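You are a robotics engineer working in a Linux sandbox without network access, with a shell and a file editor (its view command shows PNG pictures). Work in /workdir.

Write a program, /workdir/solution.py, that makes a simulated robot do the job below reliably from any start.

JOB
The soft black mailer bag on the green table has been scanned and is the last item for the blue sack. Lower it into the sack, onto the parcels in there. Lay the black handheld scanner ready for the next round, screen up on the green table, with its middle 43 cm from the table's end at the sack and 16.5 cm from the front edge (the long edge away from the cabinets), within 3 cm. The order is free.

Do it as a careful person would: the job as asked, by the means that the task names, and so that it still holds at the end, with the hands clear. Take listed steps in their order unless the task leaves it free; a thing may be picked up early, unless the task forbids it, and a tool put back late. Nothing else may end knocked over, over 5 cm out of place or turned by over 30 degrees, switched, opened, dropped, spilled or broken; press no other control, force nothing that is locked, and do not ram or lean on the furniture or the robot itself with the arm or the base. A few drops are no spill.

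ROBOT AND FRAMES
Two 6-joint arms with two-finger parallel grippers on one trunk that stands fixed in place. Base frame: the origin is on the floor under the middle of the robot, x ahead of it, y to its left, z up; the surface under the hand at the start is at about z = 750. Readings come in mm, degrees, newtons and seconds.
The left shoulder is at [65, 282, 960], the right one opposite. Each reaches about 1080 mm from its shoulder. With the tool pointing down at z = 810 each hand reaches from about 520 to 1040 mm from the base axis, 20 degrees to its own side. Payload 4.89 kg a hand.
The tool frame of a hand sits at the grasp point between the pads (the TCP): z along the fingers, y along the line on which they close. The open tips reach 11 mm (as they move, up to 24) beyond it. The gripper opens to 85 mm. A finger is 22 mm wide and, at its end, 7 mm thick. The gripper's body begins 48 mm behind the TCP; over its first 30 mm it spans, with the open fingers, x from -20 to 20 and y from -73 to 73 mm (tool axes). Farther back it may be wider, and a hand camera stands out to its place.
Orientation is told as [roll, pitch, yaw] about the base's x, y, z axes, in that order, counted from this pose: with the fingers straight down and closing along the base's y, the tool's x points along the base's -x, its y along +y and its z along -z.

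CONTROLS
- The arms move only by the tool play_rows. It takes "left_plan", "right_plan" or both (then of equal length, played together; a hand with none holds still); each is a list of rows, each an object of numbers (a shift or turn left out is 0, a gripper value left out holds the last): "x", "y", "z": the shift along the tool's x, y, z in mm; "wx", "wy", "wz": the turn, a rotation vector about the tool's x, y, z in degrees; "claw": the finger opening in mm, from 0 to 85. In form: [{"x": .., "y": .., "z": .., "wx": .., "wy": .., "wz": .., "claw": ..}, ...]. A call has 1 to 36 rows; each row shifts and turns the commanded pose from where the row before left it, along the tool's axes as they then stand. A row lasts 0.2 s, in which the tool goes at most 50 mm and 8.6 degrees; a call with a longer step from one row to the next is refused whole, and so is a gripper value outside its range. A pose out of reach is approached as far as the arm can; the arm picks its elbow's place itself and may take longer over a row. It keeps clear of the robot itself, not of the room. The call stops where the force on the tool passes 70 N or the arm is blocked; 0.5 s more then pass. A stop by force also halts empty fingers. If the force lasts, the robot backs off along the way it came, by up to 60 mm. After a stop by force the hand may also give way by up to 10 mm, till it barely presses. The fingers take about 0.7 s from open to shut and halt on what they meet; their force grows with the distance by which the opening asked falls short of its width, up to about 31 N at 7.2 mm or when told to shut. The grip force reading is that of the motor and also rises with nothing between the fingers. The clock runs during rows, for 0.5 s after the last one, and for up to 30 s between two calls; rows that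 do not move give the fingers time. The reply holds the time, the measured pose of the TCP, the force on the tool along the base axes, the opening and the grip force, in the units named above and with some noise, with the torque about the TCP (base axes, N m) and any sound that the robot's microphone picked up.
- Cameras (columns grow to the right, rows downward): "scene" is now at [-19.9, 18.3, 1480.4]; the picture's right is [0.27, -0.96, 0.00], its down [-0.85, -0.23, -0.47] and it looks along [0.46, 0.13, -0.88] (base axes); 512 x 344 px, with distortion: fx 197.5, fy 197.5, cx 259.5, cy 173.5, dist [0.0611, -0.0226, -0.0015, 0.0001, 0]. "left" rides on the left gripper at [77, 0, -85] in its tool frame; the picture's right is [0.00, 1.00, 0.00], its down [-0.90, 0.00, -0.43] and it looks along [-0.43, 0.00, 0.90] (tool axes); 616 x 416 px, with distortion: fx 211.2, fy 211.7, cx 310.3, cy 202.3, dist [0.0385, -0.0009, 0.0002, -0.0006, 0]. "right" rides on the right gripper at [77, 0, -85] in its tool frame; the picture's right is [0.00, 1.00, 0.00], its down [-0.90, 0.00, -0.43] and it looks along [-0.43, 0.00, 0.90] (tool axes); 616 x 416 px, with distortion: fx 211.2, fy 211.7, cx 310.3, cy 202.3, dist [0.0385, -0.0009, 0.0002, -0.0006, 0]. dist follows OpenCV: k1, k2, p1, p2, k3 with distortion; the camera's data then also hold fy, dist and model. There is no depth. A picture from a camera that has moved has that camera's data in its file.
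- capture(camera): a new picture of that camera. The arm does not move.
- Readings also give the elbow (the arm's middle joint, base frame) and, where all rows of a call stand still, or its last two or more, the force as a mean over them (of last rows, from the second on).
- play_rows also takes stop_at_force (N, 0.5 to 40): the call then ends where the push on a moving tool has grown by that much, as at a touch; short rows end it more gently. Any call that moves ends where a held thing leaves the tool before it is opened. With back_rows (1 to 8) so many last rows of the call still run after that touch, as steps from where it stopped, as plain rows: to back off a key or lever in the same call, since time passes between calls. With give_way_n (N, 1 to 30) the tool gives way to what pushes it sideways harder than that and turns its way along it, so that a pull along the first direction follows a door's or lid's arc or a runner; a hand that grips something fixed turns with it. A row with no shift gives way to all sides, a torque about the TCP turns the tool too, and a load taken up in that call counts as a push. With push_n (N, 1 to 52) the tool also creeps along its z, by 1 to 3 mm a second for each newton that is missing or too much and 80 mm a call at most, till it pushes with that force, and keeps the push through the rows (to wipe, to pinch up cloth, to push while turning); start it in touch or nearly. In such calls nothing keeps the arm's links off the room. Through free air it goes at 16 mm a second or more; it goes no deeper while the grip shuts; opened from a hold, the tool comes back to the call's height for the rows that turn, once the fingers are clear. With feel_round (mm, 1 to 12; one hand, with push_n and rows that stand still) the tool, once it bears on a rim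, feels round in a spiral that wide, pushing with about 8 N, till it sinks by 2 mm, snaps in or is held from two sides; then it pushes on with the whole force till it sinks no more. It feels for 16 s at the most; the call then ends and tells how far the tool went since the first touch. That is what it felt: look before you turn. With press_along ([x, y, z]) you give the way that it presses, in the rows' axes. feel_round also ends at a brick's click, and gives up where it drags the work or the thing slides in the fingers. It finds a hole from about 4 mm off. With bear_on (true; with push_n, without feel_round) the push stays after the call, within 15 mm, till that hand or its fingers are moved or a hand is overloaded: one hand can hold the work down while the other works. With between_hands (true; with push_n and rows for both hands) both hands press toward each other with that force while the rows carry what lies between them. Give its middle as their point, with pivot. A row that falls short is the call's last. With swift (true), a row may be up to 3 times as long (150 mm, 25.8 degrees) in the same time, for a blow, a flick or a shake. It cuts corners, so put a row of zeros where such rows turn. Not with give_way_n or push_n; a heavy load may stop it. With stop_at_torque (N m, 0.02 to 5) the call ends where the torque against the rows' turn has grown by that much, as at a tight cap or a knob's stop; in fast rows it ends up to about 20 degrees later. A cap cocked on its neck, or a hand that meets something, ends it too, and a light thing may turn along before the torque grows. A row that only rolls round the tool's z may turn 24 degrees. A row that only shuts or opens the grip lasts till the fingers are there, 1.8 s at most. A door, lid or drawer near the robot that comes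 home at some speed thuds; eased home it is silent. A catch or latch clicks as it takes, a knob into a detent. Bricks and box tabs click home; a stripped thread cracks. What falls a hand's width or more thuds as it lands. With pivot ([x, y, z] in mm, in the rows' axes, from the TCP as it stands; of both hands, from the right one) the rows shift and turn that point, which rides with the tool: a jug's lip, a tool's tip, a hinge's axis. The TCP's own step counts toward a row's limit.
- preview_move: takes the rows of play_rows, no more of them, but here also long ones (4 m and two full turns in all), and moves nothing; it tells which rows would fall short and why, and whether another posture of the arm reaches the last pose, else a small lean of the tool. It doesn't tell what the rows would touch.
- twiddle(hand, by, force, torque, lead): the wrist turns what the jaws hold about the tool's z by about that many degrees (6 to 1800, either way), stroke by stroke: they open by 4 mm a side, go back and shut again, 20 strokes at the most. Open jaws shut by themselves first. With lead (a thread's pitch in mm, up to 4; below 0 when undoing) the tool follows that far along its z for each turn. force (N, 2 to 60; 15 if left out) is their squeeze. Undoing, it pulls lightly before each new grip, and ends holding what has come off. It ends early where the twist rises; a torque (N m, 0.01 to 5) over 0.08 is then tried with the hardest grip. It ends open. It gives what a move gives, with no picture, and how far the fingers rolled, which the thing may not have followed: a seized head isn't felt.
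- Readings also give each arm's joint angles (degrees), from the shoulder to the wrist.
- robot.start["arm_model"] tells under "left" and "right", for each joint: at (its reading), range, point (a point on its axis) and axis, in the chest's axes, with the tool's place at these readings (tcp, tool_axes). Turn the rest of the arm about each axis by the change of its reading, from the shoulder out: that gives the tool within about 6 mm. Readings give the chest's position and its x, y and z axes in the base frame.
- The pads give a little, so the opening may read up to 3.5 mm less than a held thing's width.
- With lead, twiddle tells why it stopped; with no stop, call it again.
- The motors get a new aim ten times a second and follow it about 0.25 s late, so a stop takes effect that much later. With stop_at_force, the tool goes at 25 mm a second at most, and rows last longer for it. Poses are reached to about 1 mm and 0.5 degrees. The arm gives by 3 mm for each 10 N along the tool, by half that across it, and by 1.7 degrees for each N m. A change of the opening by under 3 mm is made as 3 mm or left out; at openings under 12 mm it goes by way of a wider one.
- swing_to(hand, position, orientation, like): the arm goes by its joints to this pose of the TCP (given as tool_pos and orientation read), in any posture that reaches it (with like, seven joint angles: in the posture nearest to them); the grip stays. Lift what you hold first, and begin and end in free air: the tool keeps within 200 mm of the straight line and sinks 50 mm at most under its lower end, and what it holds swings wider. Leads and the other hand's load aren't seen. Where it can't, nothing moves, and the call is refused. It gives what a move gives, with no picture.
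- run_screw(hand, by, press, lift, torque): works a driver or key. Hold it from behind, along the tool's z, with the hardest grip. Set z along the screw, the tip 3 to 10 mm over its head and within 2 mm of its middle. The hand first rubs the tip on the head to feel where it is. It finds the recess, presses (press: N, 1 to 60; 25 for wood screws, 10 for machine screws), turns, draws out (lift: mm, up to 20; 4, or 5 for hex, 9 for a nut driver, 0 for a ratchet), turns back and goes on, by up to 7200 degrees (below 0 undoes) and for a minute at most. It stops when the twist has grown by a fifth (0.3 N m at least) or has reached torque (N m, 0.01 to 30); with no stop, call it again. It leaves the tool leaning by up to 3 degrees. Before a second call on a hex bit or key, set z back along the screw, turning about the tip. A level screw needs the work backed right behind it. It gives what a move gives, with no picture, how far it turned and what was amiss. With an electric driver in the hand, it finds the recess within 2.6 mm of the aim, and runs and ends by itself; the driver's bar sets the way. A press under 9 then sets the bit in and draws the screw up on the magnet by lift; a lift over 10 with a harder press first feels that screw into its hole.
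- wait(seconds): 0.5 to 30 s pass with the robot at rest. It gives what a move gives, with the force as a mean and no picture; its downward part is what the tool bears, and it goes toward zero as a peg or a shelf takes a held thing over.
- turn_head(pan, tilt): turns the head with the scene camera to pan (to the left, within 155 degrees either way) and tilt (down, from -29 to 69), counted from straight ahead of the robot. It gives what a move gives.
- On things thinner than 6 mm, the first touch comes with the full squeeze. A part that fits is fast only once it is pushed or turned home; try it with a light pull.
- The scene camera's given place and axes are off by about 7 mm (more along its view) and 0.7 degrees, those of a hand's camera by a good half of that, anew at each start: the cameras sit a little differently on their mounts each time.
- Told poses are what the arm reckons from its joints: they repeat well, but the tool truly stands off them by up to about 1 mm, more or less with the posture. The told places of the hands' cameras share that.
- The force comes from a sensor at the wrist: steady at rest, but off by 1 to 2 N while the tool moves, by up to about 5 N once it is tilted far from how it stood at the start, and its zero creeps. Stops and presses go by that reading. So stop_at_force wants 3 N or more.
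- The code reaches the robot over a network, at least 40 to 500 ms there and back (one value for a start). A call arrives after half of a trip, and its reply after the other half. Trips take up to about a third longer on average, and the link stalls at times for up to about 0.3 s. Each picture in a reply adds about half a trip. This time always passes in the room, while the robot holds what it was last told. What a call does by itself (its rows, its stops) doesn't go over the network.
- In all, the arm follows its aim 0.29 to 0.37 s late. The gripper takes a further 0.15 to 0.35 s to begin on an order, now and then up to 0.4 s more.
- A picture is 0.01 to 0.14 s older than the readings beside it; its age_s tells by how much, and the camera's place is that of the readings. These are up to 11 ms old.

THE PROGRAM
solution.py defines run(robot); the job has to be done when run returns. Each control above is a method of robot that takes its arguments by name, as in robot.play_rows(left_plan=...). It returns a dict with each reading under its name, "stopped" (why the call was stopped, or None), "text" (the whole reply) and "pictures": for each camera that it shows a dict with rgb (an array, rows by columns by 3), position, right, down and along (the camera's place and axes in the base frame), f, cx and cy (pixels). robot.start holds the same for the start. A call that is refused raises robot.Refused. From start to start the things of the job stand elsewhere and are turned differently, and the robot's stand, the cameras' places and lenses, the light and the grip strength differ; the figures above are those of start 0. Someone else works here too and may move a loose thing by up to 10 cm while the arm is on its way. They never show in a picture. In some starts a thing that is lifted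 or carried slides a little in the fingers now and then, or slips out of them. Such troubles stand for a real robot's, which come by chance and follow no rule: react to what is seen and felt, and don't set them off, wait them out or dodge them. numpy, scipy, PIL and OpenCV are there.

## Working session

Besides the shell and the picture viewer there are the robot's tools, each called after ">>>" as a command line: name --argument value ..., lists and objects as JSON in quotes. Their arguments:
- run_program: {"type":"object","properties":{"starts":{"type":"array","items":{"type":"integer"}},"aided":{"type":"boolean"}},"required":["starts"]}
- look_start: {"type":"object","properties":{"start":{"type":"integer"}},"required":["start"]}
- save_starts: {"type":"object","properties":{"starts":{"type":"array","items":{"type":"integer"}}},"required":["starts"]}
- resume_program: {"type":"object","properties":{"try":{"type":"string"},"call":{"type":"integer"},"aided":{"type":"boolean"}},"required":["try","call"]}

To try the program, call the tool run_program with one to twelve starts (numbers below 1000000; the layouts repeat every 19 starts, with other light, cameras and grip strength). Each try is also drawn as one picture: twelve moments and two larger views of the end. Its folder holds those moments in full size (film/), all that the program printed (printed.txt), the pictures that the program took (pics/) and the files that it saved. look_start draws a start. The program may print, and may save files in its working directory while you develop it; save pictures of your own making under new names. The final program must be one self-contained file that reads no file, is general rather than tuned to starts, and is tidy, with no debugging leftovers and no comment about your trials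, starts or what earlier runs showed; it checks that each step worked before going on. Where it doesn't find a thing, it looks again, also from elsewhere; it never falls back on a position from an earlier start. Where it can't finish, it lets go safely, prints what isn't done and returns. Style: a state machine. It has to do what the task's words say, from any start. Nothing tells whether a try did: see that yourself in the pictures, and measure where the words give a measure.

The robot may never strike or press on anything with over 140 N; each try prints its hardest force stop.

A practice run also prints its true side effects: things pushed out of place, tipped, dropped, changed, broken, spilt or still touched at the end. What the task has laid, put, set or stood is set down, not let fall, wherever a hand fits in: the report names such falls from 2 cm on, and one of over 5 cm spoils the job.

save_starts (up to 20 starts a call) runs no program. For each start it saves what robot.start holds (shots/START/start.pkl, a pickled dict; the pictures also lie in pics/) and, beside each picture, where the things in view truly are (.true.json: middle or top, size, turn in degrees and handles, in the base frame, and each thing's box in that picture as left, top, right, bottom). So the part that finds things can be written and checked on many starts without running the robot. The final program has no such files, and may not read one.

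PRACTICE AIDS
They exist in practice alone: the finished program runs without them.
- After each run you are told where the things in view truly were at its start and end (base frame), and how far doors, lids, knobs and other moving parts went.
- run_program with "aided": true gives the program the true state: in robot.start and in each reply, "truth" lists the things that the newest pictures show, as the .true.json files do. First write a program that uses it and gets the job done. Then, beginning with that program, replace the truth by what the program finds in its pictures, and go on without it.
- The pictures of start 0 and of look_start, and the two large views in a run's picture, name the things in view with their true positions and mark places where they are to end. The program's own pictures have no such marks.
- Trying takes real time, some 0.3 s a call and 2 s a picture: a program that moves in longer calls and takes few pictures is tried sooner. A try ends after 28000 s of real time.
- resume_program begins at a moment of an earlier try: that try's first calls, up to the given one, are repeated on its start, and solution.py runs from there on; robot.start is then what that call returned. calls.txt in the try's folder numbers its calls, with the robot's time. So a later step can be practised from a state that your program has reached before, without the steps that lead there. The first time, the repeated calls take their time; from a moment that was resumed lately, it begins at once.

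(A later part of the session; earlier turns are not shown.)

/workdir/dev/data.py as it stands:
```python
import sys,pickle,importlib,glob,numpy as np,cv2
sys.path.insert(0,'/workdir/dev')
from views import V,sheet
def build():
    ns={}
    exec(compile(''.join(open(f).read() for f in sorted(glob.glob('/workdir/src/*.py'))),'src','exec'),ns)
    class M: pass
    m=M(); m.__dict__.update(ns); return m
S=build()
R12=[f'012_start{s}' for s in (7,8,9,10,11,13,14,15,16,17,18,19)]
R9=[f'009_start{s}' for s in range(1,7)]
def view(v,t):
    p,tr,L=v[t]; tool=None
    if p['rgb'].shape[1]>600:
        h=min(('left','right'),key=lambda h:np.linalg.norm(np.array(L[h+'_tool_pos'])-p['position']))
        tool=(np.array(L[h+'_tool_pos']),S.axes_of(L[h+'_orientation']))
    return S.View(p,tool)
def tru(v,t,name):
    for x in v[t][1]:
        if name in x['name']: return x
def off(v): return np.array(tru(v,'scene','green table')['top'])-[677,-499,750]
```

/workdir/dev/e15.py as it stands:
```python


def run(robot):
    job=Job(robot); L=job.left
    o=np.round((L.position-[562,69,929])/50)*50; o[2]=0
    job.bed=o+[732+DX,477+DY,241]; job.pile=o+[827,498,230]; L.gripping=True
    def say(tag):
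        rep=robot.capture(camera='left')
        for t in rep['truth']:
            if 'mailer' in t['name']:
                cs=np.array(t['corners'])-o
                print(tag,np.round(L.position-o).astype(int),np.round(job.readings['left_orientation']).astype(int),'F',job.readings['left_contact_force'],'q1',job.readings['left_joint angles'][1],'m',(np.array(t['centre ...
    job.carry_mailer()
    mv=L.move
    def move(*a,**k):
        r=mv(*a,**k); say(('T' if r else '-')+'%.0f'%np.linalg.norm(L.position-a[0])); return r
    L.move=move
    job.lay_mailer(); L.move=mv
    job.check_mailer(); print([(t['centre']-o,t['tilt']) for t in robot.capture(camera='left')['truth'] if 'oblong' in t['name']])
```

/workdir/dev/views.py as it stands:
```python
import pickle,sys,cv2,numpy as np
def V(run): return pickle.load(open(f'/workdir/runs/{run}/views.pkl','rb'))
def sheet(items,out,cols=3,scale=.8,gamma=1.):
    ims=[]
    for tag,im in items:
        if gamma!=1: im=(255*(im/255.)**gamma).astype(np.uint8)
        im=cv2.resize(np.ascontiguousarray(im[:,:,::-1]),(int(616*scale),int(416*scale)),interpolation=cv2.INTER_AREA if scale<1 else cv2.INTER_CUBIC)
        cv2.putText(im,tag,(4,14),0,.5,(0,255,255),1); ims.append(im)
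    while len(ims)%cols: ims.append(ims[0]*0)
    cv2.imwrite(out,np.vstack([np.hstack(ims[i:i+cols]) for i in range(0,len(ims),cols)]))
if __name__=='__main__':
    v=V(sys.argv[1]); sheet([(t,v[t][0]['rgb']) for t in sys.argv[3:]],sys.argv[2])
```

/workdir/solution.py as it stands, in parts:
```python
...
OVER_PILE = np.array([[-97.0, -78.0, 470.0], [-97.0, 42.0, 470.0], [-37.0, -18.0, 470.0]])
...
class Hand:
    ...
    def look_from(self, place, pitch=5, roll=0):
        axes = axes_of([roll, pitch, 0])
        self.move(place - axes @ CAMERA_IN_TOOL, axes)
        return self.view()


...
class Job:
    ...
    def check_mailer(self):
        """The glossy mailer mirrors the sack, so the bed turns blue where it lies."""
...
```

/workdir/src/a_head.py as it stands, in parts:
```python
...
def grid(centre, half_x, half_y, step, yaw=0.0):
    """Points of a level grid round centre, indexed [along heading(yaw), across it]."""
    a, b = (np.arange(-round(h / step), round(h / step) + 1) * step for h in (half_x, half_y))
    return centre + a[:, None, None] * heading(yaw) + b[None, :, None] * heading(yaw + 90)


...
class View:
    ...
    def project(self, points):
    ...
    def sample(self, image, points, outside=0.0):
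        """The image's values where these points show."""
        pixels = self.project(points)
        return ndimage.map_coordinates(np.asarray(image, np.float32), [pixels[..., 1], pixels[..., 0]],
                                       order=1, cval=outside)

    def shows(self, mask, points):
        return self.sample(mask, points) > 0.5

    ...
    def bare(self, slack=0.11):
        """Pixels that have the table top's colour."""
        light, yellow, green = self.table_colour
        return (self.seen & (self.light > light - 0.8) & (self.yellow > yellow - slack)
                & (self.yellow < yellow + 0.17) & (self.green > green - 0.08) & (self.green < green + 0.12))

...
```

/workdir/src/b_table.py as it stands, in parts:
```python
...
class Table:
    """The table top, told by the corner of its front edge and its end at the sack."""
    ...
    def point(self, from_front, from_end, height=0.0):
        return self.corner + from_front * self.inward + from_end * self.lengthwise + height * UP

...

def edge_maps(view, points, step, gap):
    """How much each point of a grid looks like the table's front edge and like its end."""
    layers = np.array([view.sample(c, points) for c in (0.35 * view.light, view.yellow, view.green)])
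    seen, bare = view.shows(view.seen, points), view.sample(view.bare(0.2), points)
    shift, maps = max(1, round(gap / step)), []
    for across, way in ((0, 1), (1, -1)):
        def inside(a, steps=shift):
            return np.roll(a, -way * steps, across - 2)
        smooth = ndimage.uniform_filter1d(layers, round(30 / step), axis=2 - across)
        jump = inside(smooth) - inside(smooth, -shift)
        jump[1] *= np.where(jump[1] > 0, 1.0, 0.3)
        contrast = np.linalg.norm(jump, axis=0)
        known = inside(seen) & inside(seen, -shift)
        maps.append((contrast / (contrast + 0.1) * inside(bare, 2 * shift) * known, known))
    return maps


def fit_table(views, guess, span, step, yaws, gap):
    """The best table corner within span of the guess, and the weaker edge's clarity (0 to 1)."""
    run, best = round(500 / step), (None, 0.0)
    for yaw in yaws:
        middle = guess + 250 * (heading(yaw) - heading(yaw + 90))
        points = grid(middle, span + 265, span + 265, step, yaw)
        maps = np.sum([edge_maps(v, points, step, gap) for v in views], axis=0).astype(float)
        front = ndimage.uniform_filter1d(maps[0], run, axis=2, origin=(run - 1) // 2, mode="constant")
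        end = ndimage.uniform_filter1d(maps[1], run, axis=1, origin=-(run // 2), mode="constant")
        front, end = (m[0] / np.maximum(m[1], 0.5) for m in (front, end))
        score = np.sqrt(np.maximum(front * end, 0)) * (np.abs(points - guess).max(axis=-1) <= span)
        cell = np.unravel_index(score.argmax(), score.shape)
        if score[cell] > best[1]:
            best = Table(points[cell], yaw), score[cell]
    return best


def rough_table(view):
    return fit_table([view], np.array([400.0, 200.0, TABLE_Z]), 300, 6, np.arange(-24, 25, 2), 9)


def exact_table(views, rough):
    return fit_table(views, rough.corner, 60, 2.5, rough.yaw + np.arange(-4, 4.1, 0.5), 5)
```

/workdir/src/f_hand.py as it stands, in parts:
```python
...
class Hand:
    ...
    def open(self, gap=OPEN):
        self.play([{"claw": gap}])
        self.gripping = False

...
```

```bash
cd /workdir; python3 - <<'E'
import sys; sys.path.insert(0,'dev')
from data import *
v=V('024_start21'); o=np.array([-50,0,0.])
w=[view(v,'survey0_%d'%k) for k in range(3)]
R,q=S.rough_table(w[0]); print(R.corner-o,R.yaw,q)
T,q=S.exact_table(w[1:],R); print(T.corner-o,T.yaw,q)
it=[]
for x in w:
    im=x.rgb.astype(np.uint8).copy()
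    for tb,c in ((R,(255,0,0)),(T,(255,255,0))):
        for p in [tb.point(0,s) for s in range(0,600,25)]+[tb.point(s,0) for s in range(0,600,25)]:
            cv2.circle(im,tuple(x.project(p).round().astype(int).tolist()),1,c,-1)
    it.append(('',im))
it+=[('',np.dstack([x.bare(0.2)*255]*3).astype(np.uint8)) for x in w]
sheet(it,'pics/a.png',3,.9)
E
```

```text
[225.78745978 197.82357899 750.        ] -2 0.6906235087203254
[225.78745978 197.82357899 750.        ] -2.5 0.4310597194998378
```

View /workdir/pics/a.png

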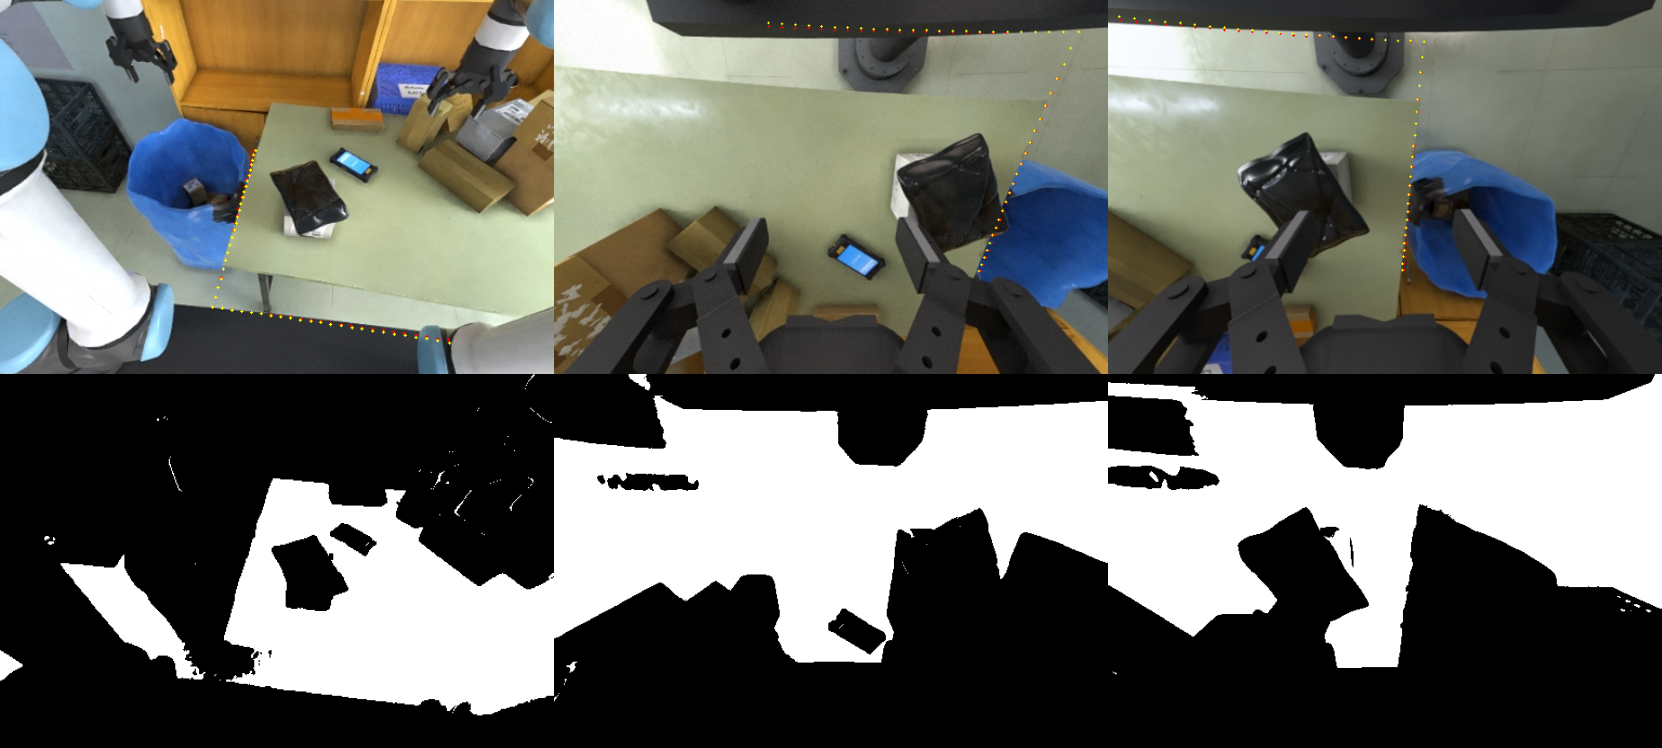

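```bash
cd /workdir; cat >> dev/data.py <<'E'
import os
def runs_new(): return [os.path.basename(d) for d in sorted(glob.glob('/workdir/runs/0[2-9]*')) if os.path.exists(d+'/views.pkl') and int(os.path.basename(d)[:3])>=21]
def survey_sets():
    for r in R9+R12+runs_new():
        v=V(r); tg=('scene','front','end') if 'scene' in v else ('survey0_0','survey0_1','survey0_2')
        if tg[0] not in v or not v[tg[0]][1]: continue
        yield r,np.array(tru(v,tg[0],'green table')['top'])-[677,-499,750],[view(v,t) for t in tg]
E
cat > dev/t_col.py <<'E'
import sys; sys.path.insert(0,'dev')
from data import *
np.set_printoptions(linewidth=200,precision=2,suppress=True)
for r,o,w in survey_sets():
    T=S.Table(o+[338,205,750],-4); line=r
    for x in w:
        ds=(-60,-25,25,60,200)
        pr=[np.median(x.sample(x.yellow,np.array([T.point(d,s) for s in range(10,500,5)])))-x.table_colour[1] for d in ds]
        line+=' | %.2f '%x.table_colour[1]+' '.join('%3d'%(100*p) for p in pr)
    print(line)
E
python3 dev/t_col.py
```

```text
009_start1 | 0.24 -17 -17  -5  -4  -2 | 0.24 -11 -12  -1  -1 -10 | 0.23 -19 -19  -3  -4 -13
009_start2 | 0.25 -17 -17  -3  -3  -1 | 0.22 -11 -11  -1  -1 -10 | 0.27 -17 -18  -3  -3 -12
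009_start3 | 0.24 -17 -17  -5  -4  -3 | 0.22 -13 -14  -2  -2  -9 | 0.25 -16 -16  -4  -4  -9
009_start4 | 0.23 -17 -16  -2  -2  -1 | 0.20  -9 -10   0  -1 -13 | 0.23 -15 -15  -2  -2 -11
009_start5 | 0.24 -18 -18  -5  -4  -2 | 0.16 -11 -10  -1  -1 -10 | 0.19 -16 -17  -4  -5 -14
009_start6 | 0.24 -16 -16  -4  -3  -2 | 0.21 -12 -13  -1  -1 -10 | 0.16 -15 -16  -4  -4 -14
012_start7 | 0.18 -19 -19  -3  -2  -1 | 0.20 -19  -8  -1  -1 -13 | 0.24 -23 -19  -3  -4 -15
012_start8 | 0.21 -16 -15  -4  -3  -2 | 0.23 -23 -14  -3  -3 -12 | 0.21 -21 -21  -6  -6 -16
012_start9 | 0.15 -16 -16  -4  -4  -2 | 0.19 -19 -12  -2  -1 -11 | 0.18 -17 -17  -4  -5 -12
012_start10 | 0.23 -16 -15  -3  -3  -3 | 0.22 -21 -10   0  -1 -12 | 0.25 -24 -18  -4  -5 -12
012_start11 | 0.22 -17 -17  -3  -3  -2 | 0.18 -18 -10  -1  -1 -12 | 0.22 -21 -21  -5  -6 -14
012_start13 | 0.24 -14 -14  -4  -4  -3 | 0.20 -20 -13  -2  -2  -8 | 0.22 -21 -21  -5  -5 -10
012_start14 | 0.27 -15 -14  -2  -1   0 | 0.22 -21 -13   0   0 -14 | 0.27 -27 -19  -4  -5 -12
012_start15 | 0.27 -15 -15  -3  -2  -1 | 0.26 -25 -13  -1  -1 -11 | 0.27 -27 -20  -5  -6  -8
012_start16 | 0.26 -17 -11  -2  -2  -1 | 0.21 -21 -12  -1  -1 -12 | 0.25 -24 -23  -4  -4 -14
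012_start17 | 0.29 -18 -18  -2  -2  -1 | 0.29 -29 -12  -1  -1 -14 | 0.28 -27 -20  -3  -4 -12
012_start18 | 0.29 -19 -19  -4  -4  -4 | 0.25 -25 -13  -1  -2 -10 | 0.25 -24 -19  -5  -5 -12
012_start19 | 0.27 -16 -16  -2  -2   0 | 0.23 -22 -12  -1  -1  -9 | 0.26 -26 -23  -3  -4 -13
021_start23 | 0.27 -16 -16  -2  -2  -1 | 0.24 -23 -10  -1  -1 -14 | 0.26 -26 -18  -5  -5 -13
021_start24 | 0.24 -16 -16  -4  -4  -3 | 0.19 -19 -14  -2  -2 -11 | 0.22 -22 -16  -3  -4 -11
021_start26 | 0.29 -17 -18  -4  -3  -1 | 0.27 -26 -18  -3  -4 -14 | 0.28 -27 -20  -5  -5  -9
021_start29 | 0.24 -13 -13  -3  -3  -2 | 0.19 -18 -13  -2  -2  -9 | 0.22 -21 -16  -5  -6 -13
021_start33 | 0.20 -14 -13  -3  -2   0 | 0.15 -14 -12  -2  -2  -8 | 0.19 -19 -19  -4  -5 -14
021_start35 | 0.20 -16 -16  -2  -2  -1 | 0.19 -18 -12  -1  -1 -11 | 0.24 -23 -18  -4  -4 -14
024_start21 | 0.26 -15 -15  -5  -5  -3 | 0.27 -13 -14  -3  -2 -15 | 0.25 -16 -16  -5  -5 -15
024_start22 | 0.24 -19 -19  -4  -5  -2 | 0.20 -13 -11  -2  -2 -16 | 0.25 -25 -19  -5  -6 -13
024_start23 | 0.28 -16 -16  -2  -2  -1 | 0.24  -9 -10  -1  -1 -13 | 0.26 -26 -19  -5  -5 -11
024_start31 | 0.24 -15 -15  -4  -4  -2 | 0.21 -12 -12  -2  -2 -13 | 0.24 -23 -18  -4  -5 -14
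024_start33 | 0.20 -14 -13  -3  -2   0 | 0.15 -14 -13  -2  -2 -10 | 0.19 -19 -19  -4  -5 -14
024_start36 | 0.24 -15 -15  -3  -3  -1 | 0.24 -13 -14  -2  -2 -13 | 0.24 -23 -17  -4  -4  -8
```

```bash
cd /workdir; python3 - <<'E'
s=open('src/b_table.py').read()
old=s[s.index('def edge_maps'):s.index('def fit_table')]
new='''def edge_maps(view, points, step, gap):
    """How much each point of a grid looks like the table's front edge and like its end.

    The floor before the table is green too, but paler, so the front edge is held to the table's own hue.
    """
    layers = np.array([view.sample(c, points) for c in (0.35 * view.light, view.yellow, view.green)])
    seen, bare = view.shows(view.seen, points), view.sample(view.bare(0.2), points)
    shift, maps = max(1, round(gap / step)), []
    for across, way, paler in ((0, 1, 0.12), (1, -1, 0.26)):
        def inside(a, steps=shift):
            return np.roll(a, -way * steps, across - 2)
        smooth = ndimage.uniform_filter1d(layers, round(30 / step), axis=2 - across)
        jump = inside(smooth) - inside(smooth, -shift)
        jump[1] *= np.where(jump[1] > 0, 1.0, 0.3)
        contrast = np.linalg.norm(jump, axis=0)
        top = bare * np.clip((smooth[1] - view.table_colour[1] + paler) / 0.06, 0, 1)
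        known = inside(seen) & inside(seen, -shift)
        maps.append((contrast / (contrast + 0.1) * inside(top, 2 * shift) * known, known))
    return maps


'''
open('src/b_table.py','w').write(s.replace(old,new))
E
cat > dev/t_table.py <<'E'
import sys; sys.path.insert(0,'dev')
from data import *
from multiprocessing import Pool
def one(a):
    r,o,w=a
    R,q=S.rough_table(w[0]); T,q2=S.exact_table(w[1:],R)
    true=S.Table(o+[338,205,750],-4)
    f1=S.fit_table(w[:1],true.point(-160,0),120,6,np.arange(-12,5,2),9)[1]
    f2=S.fit_table(w[:1],true.point(170,0),120,6,np.arange(-12,5,2),9)[1]
    f3=S.fit_table(w[1:],true.point(-100,0),60,2.5,np.arange(-8,1,1),5)[1]
    return f'{r} {(R.corner-true.corner).round()[:2]} {q:.2f} false {f1:.2f} {f2:.2f} | {(T.point(165,430)-true.point(165,430)).round()[:2]} {T.yaw} {q2:.2f} false {f3:.2f}'
if __name__=='__main__':
    for l in Pool(4).imap(one,list(survey_sets())) if False else map(one,survey_sets()): print(l)
E
nproc; time python3 dev/t_table.py
```

```text
2
009_start1 [-3. -3.] 0.70 false 0.50 0.58 | [ 6. -8.] -3.0 0.49 false 0.10
009_start2 [ 9. 16.] 0.72 false 0.41 0.58 | [-2.  4.] -4.0 0.53 false 0.13
009_start3 [5. 0.] 0.68 false 0.40 0.55 | [-5.  1.] -4.0 0.55 false 0.15
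009_start4 [-8.  6.] 0.74 false 0.57 0.61 | [ 2. -2.] -4.0 0.55 false 0.14
009_start5 [-9. -2.] 0.70 false 0.51 0.59 | [-1. -1.] -3.5 0.52 false 0.13
009_start6 [ 7. 13.] 0.71 false 0.42 0.63 | [ 3. -0.] -3.5 0.55 false 0.06
012_start7 [-0.  3.] 0.72 false 0.48 0.56 | [3. 2.] -3.5 0.62 false 0.20
012_start8 [-2.  6.] 0.72 false 0.47 0.62 | [ 0. -2.] -4.0 0.58 false 0.08
012_start9 [-8. 22.] 0.69 false 0.50 0.66 | [ 2. -2.] -3.5 0.57 false 0.12
012_start10 [-6. -6.] 0.71 false 0.51 0.58 | [-3. -4.] -4.0 0.58 false 0.21
012_start11 [ 3. -7.] 0.74 false 0.47 0.58 | [ 5. -5.] -3.5 0.54 false 0.16
012_start13 [-9.  4.] 0.66 false 0.48 0.59 | [ 1. -2.] -4.0 0.61 false 0.10
012_start14 [ 2. -4.] 0.73 false 0.48 0.55 | [1. 2.] -3.5 0.48 false 0.19
012_start15 [ 3. -7.] 0.72 false 0.48 0.57 | [-5. -5.] -3.5 0.53 false 0.18
012_start16 [-34.  -8.] 0.71 false 0.66 0.57 | [-2.  4.] -3.5 0.58 false 0.22
012_start17 [-14.  -4.] 0.73 false 0.62 0.58 | [0. 1.] -3.5 0.57 false 0.16
012_start18 [-12.   3.] 0.70 false 0.51 0.55 | [-2. -2.] -4.0 0.53 false 0.21
012_start19 [7. 7.] 0.72 false 0.41 0.57 | [5. 1.] -3.5 0.61 false 0.13
021_start23 [ -9. -12.] 0.75 false 0.59 0.54 | [-1.  3.] -4.0 0.56 false 0.17
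021_start24 [-9.  4.] 0.68 false 0.49 0.59 | [  6. -11.] -3.5 0.47 false 0.08
021_start26 [-8.  5.] 0.71 false 0.47 0.56 | [-2.  1.] -3.5 0.63 false 0.20
021_start29 [-4. 12.] 0.67 false 0.45 0.62 | [-5. -0.] -4.0 0.60 false 0.18
021_start33 [ 3. 14.] 0.71 false 0.45 0.64 | [ 2. -1.] -4.0 0.60 false 0.09
021_start35 [-16.   4.] 0.71 false 0.54 0.58 | [-2. -1.] -3.5 0.61 false 0.17
024_start21 [-4. -7.] 0.66 false 0.46 0.59 | [ 3. -7.] -3.0 0.48 false 0.04
024_start22 [-14.  -4.] 0.70 false 0.58 0.58 | [-6. -2.] -4.0 0.59 false 0.17
024_start23 [ -9. -12.] 0.75 false 0.59 0.55 | [3. 1.] -3.5 0.56 false 0.16
024_start31 [-12. -11.] 0.71 false 0.53 0.54 | [-0. -3.] -3.5 0.55 false 0.12
024_start33 [ 3. 14.] 0.71 false 0.45 0.64 | [ 3. -2.] -3.5 0.61 false 0.09
024_start36 [ -8. -11.] 0.69 false 0.49 0.58 | [ 1. -2.] -3.5 0.60 false 0.12
real	1m13.234s
user	1m5.414s
sys	0m5.505s
```

```bash
cd /workdir; cat > dev/t_table2.py <<'E'
import sys; sys.path.insert(0,'dev')
from data import *
from scipy import ndimage
import matplotlib; matplotlib.use('Agg'); import matplotlib.pyplot as plt
fig,ax=plt.subplots(2,2,figsize=(15,8))
for r,o,w in survey_sets():
    T=S.Table(o+[338,205,750],-4)
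    for k,(vs,step,gap) in enumerate(((w[:1],6,9),(w[1:],2.5,5))):
        pts=S.grid(T.point(100,250),500,500,step,-4)
        maps=np.sum([S.edge_maps(v,pts,step,gap) for v in vs],axis=0).astype(float)
        ff=(pts-T.corner)@T.inward; fe=(pts-T.corner)@T.lengthwise
        m=(fe>0)&(fe<500); ax[k,0].plot(ff[:,0],(maps[0,0]*m).sum(1)/np.maximum((maps[0,1]*m).sum(1),.5*m.sum(1)),lw=.6)
        m=(ff>0)&(ff<500); ax[k,1].plot(fe[0],(maps[1,0]*m).sum(0)/np.maximum((maps[1,1]*m).sum(0),.5*m.sum(0)),lw=.6)
for a in ax.ravel(): a.set_xlim(-300,400)
plt.tight_layout(); plt.savefig('pics/a.png',dpi=80)
E
python3 dev/t_table2.py
```

```text
Traceback (most recent call last):
  File "/workdir/dev/t_table2.py", line 4, in <module>
    import matplotlib; matplotlib.use('Agg'); import matplotlib.pyplot as plt
    ^^^^^^^^^^^^^^^^^
ModuleNotFoundError: No module named 'matplotlib'
```

View /workdir/pics/a.png

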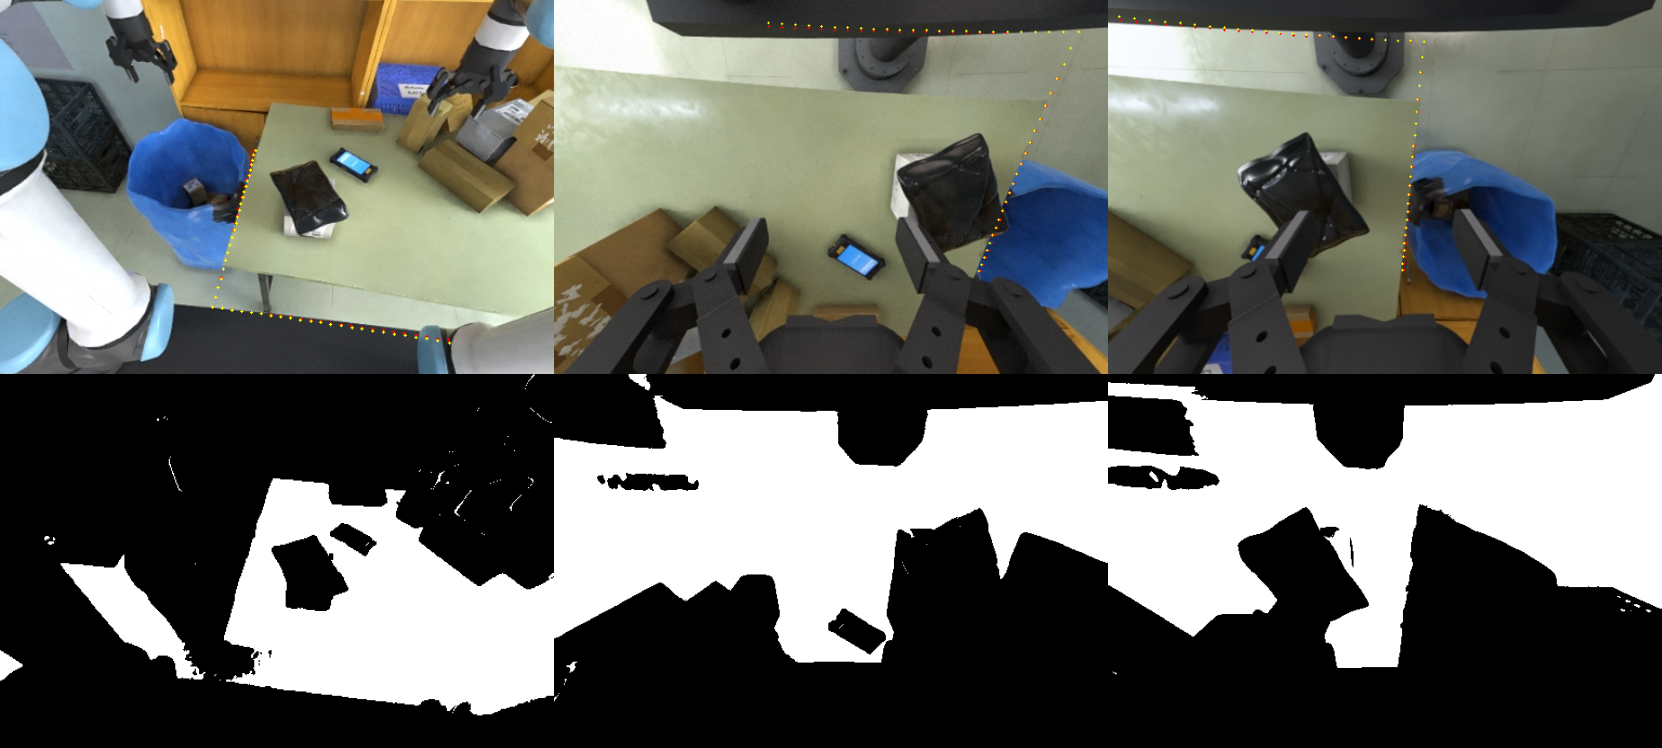

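```bash
cd /workdir; cat > dev/t_table2.py <<'E'
import sys; sys.path.insert(0,'dev')
from data import *
im=np.full((500,1400,3),255,np.uint8); rng=np.random.default_rng(0)
def plot(k,j,x,y):
    m=(x>-300)&(x<400); cv2.polylines(im,[np.c_[j*700+x[m]+300,k*250+245-y[m]*240].astype(np.int32)],False,rng.integers(0,200,3).tolist(),1)
for k in range(2):
    for y in (0,.25,.5,.75): cv2.line(im,(0,int(k*250+245-y*240)),(1400,int(k*250+245-y*240)),(200,200,200))
for r,o,w in survey_sets():
    T=S.Table(o+[338,205,750],-4)
    for k,(vs,step,gap) in enumerate(((w[:1],6,9),(w[1:],2.5,5))):
        pts=S.grid(T.point(100,250),500,600,step,-4)
        maps=np.sum([S.edge_maps(v,pts,step,gap) for v in vs],axis=0).astype(float)
        ff=(pts-T.corner)@T.inward; fe=(pts-T.corner)@T.lengthwise
        m=(fe>0)&(fe<500); plot(k,0,ff[:,0],(maps[0,0]*m).sum(1)/np.maximum((maps[0,1]*m).sum(1),.5*m.sum(1)))
        m=(ff>0)&(ff<500); plot(k,1,fe[0],(maps[1,0]*m).sum(0)/np.maximum((maps[1,1]*m).sum(0),.5*m.sum(0)))
cv2.imwrite('pics/a.png',im)
E
python3 dev/t_table2.py
```

```text
(no output)
```

View /workdir/pics/a.png

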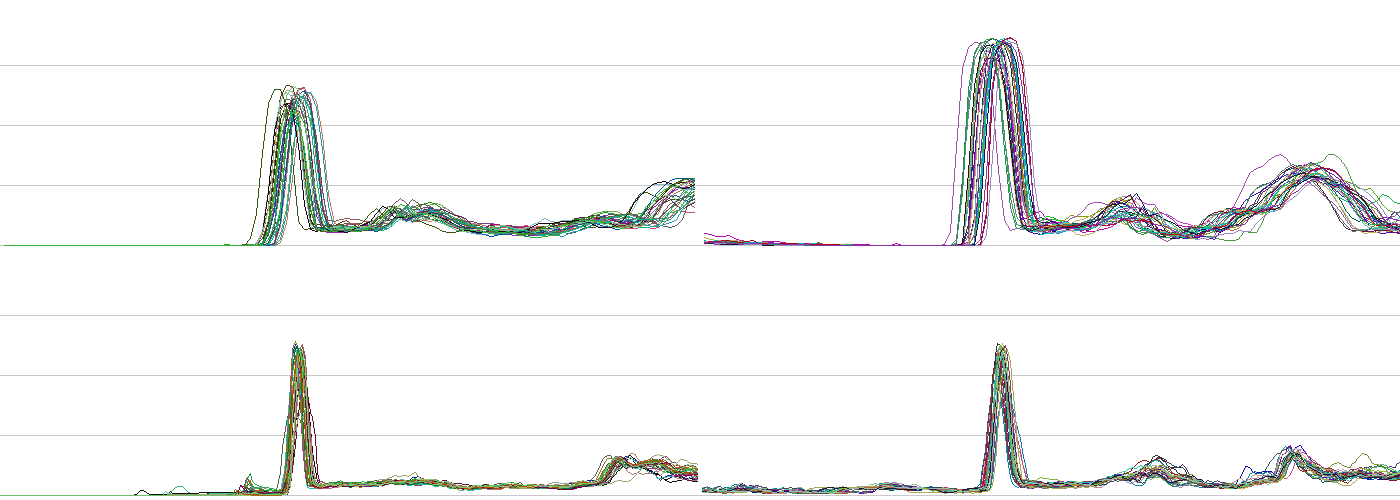

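```bash
cd /workdir; grep -l push_n dev/e*.py; for f in 2 3 4; do echo "--- e$f"; cat dev/e$f.py | head -30; done; grep -h "grip\b" runs/003_start0/printed.txt | cut -c1-200 | head -20
```

```text
--- e2
def run(robot):
    b=Bot(robot)
    d=np.array([-.43,-.9,0])
    R=frame(d,[0,0,1]); print(R)
    b.go('left',[650,300,1000],frame([-.43,-.9,-1],[-.43,-.9,1]))
    b.go('left',[620,200,900],R); b.snap('left'); b.snap('scene')
    b.go('left',[600,150,874],R); b.snap('left')
    b.go('left',[620,200,900],R)
    b.go('left',[650,300,1000],frame([-.43,-.9,-1],[-.43,-.9,1]))
    b.go('left',[519,100,1000],rot_of([0,0,0]))
    b.go('left',[519,-21,950],rot_of([0,0,0]),claw=70)
    b.snap('left')
    b.go('left',[519,-21,860],stop_at_force=4)
    rep=b.upd(robot.wait(seconds=1)); b.show('left')
    b.snap('left'); tr(b.last,'mailer','held')
    p,_=b.pose('left')
    b.go('left',p-[0,0,20],stop_at_force=8)
    rep=b.upd(robot.wait(seconds=1)); b.show('left')
    b.snap('left'); tr(b.last,'mailer','held')
    b.claw('left',0)
    b.snap('left'); tr(b.last,'mailer','held')
    b.go('left',[519,-21,1000],step=15)
    rep=b.upd(robot.wait(seconds=1)); b.show('left')
    b.snap('left'); b.snap('scene'); b.snap('right'); tr(b.last,'mailer','held')
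--- e3
def run(robot):
    b=Bot(robot)
    d=np.array([-.43,-.9,0]); d/=np.linalg.norm(d)
    R=frame(d,[0,0,1])
    c=np.array([572,91,874.])
    b.go('left',[650,300,1000],frame([-.43,-.9,-1],[-.43,-.9,1]))
    b.go('left',c-60*d,R,claw=60); b.snap('left')
    b.go('left',c+24*d,R,step=10); b.snap('left'); tr(b.last,'mailer','held p')
    b.claw('left',0); b.upd(robot.wait(seconds=.5)); b.show('left'); b.snap('left'); tr(b.last,'mailer','held p')
    b.go('left',c+24*d+[0,0,40],R,step=10);  b.upd(robot.wait(seconds=.5)); b.show('left'); b.snap('left'); tr(b.last,'mailer','held p')
    b.go('left',c+24*d+[0,0,150],R,step=20);  b.upd(robot.wait(seconds=.5)); b.show('left'); b.snap('left'); b.snap('scene'); tr(b.last,'mailer','held p')
    b.go('left',[680,380,1020],R,step=20);  b.upd(robot.wait(seconds=.5)); b.show('left'); b.snap('left'); tr(b.last,'mailer','held p')
    b.go('left',[750,450,1000],frame([0,0,-1],d),step=20,turn=5);  b.upd(robot.wait(seconds=.5)); b.show('left'); b.snap('left'); b.snap('scene'); b.snap('right'); tr(b.last,'mailer','held p')
--- e4
def run(robot):
    b=Bot(robot)
    D=rot_of([0,0,0])
    for p in [(760,330,950),(900,330,900),(900,620,850),(760,620,900),(850,476,850)]:
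        b.go('left',p,D); b.snap('left')
    for p in [(800,420,600),(800,530,600),(860,530,520),(860,420,520)]:
        b.go('left',p,D); b.snap('left')
    b.go('left',(820,476,560),D,claw=0); tr(b.last,'sack')
    b.go('left',(820,200,560),D,stop_at_force=3); b.snap('left'); tr(b.last,'sack')
    p,_=b.pose('left')
    b.go('left',p-[0,25,0],D,stop_at_force=6); b.snap('left'); tr(b.last,'sack')
    b.go('left',(820,476,560),D); b.snap('left'); tr(b.last,'sack')
    b.go('left',(760,476,420),D); b.snap('left'); tr(b.last,'sack')
    b.go('left',(760,476,240),D,stop_at_force=3); b.snap('left'); b.snap('scene'); tr(b.last,'sack')
    b.go('left',(800,476,800),D); b.snap('left'); tr(b.last,'sack')
 t 4.8 left [650.1, 300.2, 999.8] [45.0, -0.1, 154.4] F [0.7, -0.5, 0.5] T [0.0, 0.01, -0.13] gap 85.2 grip 0.1 q [-14.6, 27.0, 0.0, 79.9, 73.9, 57.3, 130.0] stop None
 t 6.8 left [620.5, 200.1, 900.2] [89.7, 0.2, 154.5] F [0.6, -0.1, 1.2] T [-0.06, -0.09, -0.17] gap 85.2 grip 0.0 q [-11.5, 50.9, 0.0, 74.3, 35.8, 37.0, 90.2] stop None
 t 8.3 left [599.8, 149.5, 874.1] [90.2, -0.2, 154.4] F [0.2, -0.6, 1.3] T [-0.04, -0.1, -0.15] gap 85.2 grip 0.1 q [-7.3, 51.4, 0.0, 78.5, 39.7, 32.9, 89.9] stop None
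 t 9.7 left [619.7, 199.9, 899.5] [90.1, 0.2, 154.6] F [0.0, -1.0, 0.9] T [-0.11, -0.08, -0.18] gap 85.2 grip 0.0 q [-11.5, 51.1, 0.0, 74.4, 35.4, 36.9, 89.7] stop None
 t 11.7 left [650.6, 300.3, 1000.8] [45.0, -0.2, 154.6] F [0.3, -0.4, 0.2] T [-0.06, -0.01, -0.12] gap 85.2 grip 0.2 q [-14.6, 26.9, 0.0, 79.8, 73.9, 57.3, 130.2] stop None
 t 16.5 left [518.6, 100.1, 998.9] [-0.1, -0.5, -0.2] F [0.5, 0.1, -0.3] T [0.0, 0.09, -0.01] gap 85.2 grip 0.0 q [21.1, 10.0, 0.0, 100.6, 111.2, 90.1, 20.9] stop None
 t 17.9 left [517.8, -20.9, 949.8] [0.4, 0.2, -0.1] F [0.7, -0.1, 0.1] T [-0.01, 0.1, 0.0] gap 70.4 grip 0.0 q [31.8, 22.8, 0.0, 91.2, 113.7, 90.2, 31.7] stop None
 t 20.9 left [519.2, -21.2, 906.8] [-0.1, 0.1, -0.1] F [0.1, 0.1, 2.1] T [-0.04, 0.04, -0.01] gap 70.4 grip 0.4 q [31.7, 25.5, 0.0, 94.3, 119.8, 89.9, 31.6] stop stopped in row 2 (left hand): the forc
 t 22.5 left [519.1, -21.2, 906.9] [0.0, 0.1, -0.1] F [0.1, 0.0, 2.2] T [-0.06, 0.02, 0.0] gap 70.4 grip 0.6 q [31.7, 25.5, 0.0, 94.3, 119.7, 90.0, 31.6] stop None
 t 24.0 left [519.3, -21.6, 905.4] [-0.5, -0.1, -0.1] F [0.7, -0.2, 5.2] T [-0.21, 0.05, 0.0] gap 70.4 grip 2.0 q [31.6, 25.4, 0.0, 94.8, 120.5, 89.6, 31.4] stop stopped in row 1 (left hand): the forc
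 t 25.6 left [519.3, -21.5, 905.6] [-0.5, -0.1, -0.1] F [0.5, -0.4, 4.8] T [-0.16, 0.04, 0.0] gap 70.4 grip 1.6 q [31.6, 25.4, 0.0, 94.7, 120.4, 89.7, 31.5] stop None
 t 31.5 left [520.3, -22.7, 912.6] [-0.3, -0.1, -0.2] F [0.4, -2.4, 18.6] T [0.02, 0.11, -0.08] gap 5.6 grip 6.0 q [31.7, 25.2, 0.0, 93.9, 119.3, 89.8, 31.5] stop None
 t 33.1 left [518.9, -20.7, 955.1] [0.0, 0.1, -0.1] F [0.1, -0.2, -0.2] T [0.04, 0.03, -0.01] gap 0.0 grip 24.7 q [31.7, 22.5, 0.0, 90.9, 113.3, 89.9, 31.5] stop stopped in row 4 (left hand): the held
 t 34.7 left [518.9, -20.7, 955.3] [0.0, 0.2, -0.1] F [0.2, -0.5, -0.2] T [0.07, 0.04, -0.01] gap 0.0 grip 25.3 q [31.7, 22.5, 0.0, 90.8, 113.2, 89.9, 31.5] stop None
```

```bash
cd /workdir; cat runs/024_start36/log.txt; echo; sed -n 30,42p runs/024_start36/calls.txt | tr '\n' ';'
python3 - <<'E'
s=open('/workdir/dev/e15.py').read()
s=s.replace("    job.check_mailer(); print(","    L.look_from(job.pile+OVER_PILE[-1]); print(")
s=s.replace("o+[732+DX,477+DY,241]","o+np.array(BED)").replace("    L.move=move\n","    L.move=move; op=L.open\n    def opn(*a): op(*a); say('open')\n    L.open=opn\n")
open('/workdir/dev/e15.py','w').write(s)
E
(cat src/*.py; echo BED=731,478,228; cat dev/e15.py) > solution.py
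```

```text
survey@0 inspect_sack@9 find_mailer@23 grip_mailer@31 carry_mailer@47 lay_mailer@66 check_mailer@85 find_scanner@93 plan_grip@96 grip_scanner@96 carry_scanner@108 set_scanner@117 check_scanner@123
30 43.3 s play_rows;31 45.9 s play_rows;32 47.4 s play_rows;33 50.8 s play_rows;34 54.1 s play_rows;35 56.7 s play_rows;36 59.8 s play_rows;37 62.6 s play_rows;38 66.3 s play_rows;39 68.8 s play_rows;40 70.9 s play_rows;41 73.7 s play_rows;42 75.8 s play_rows;
```

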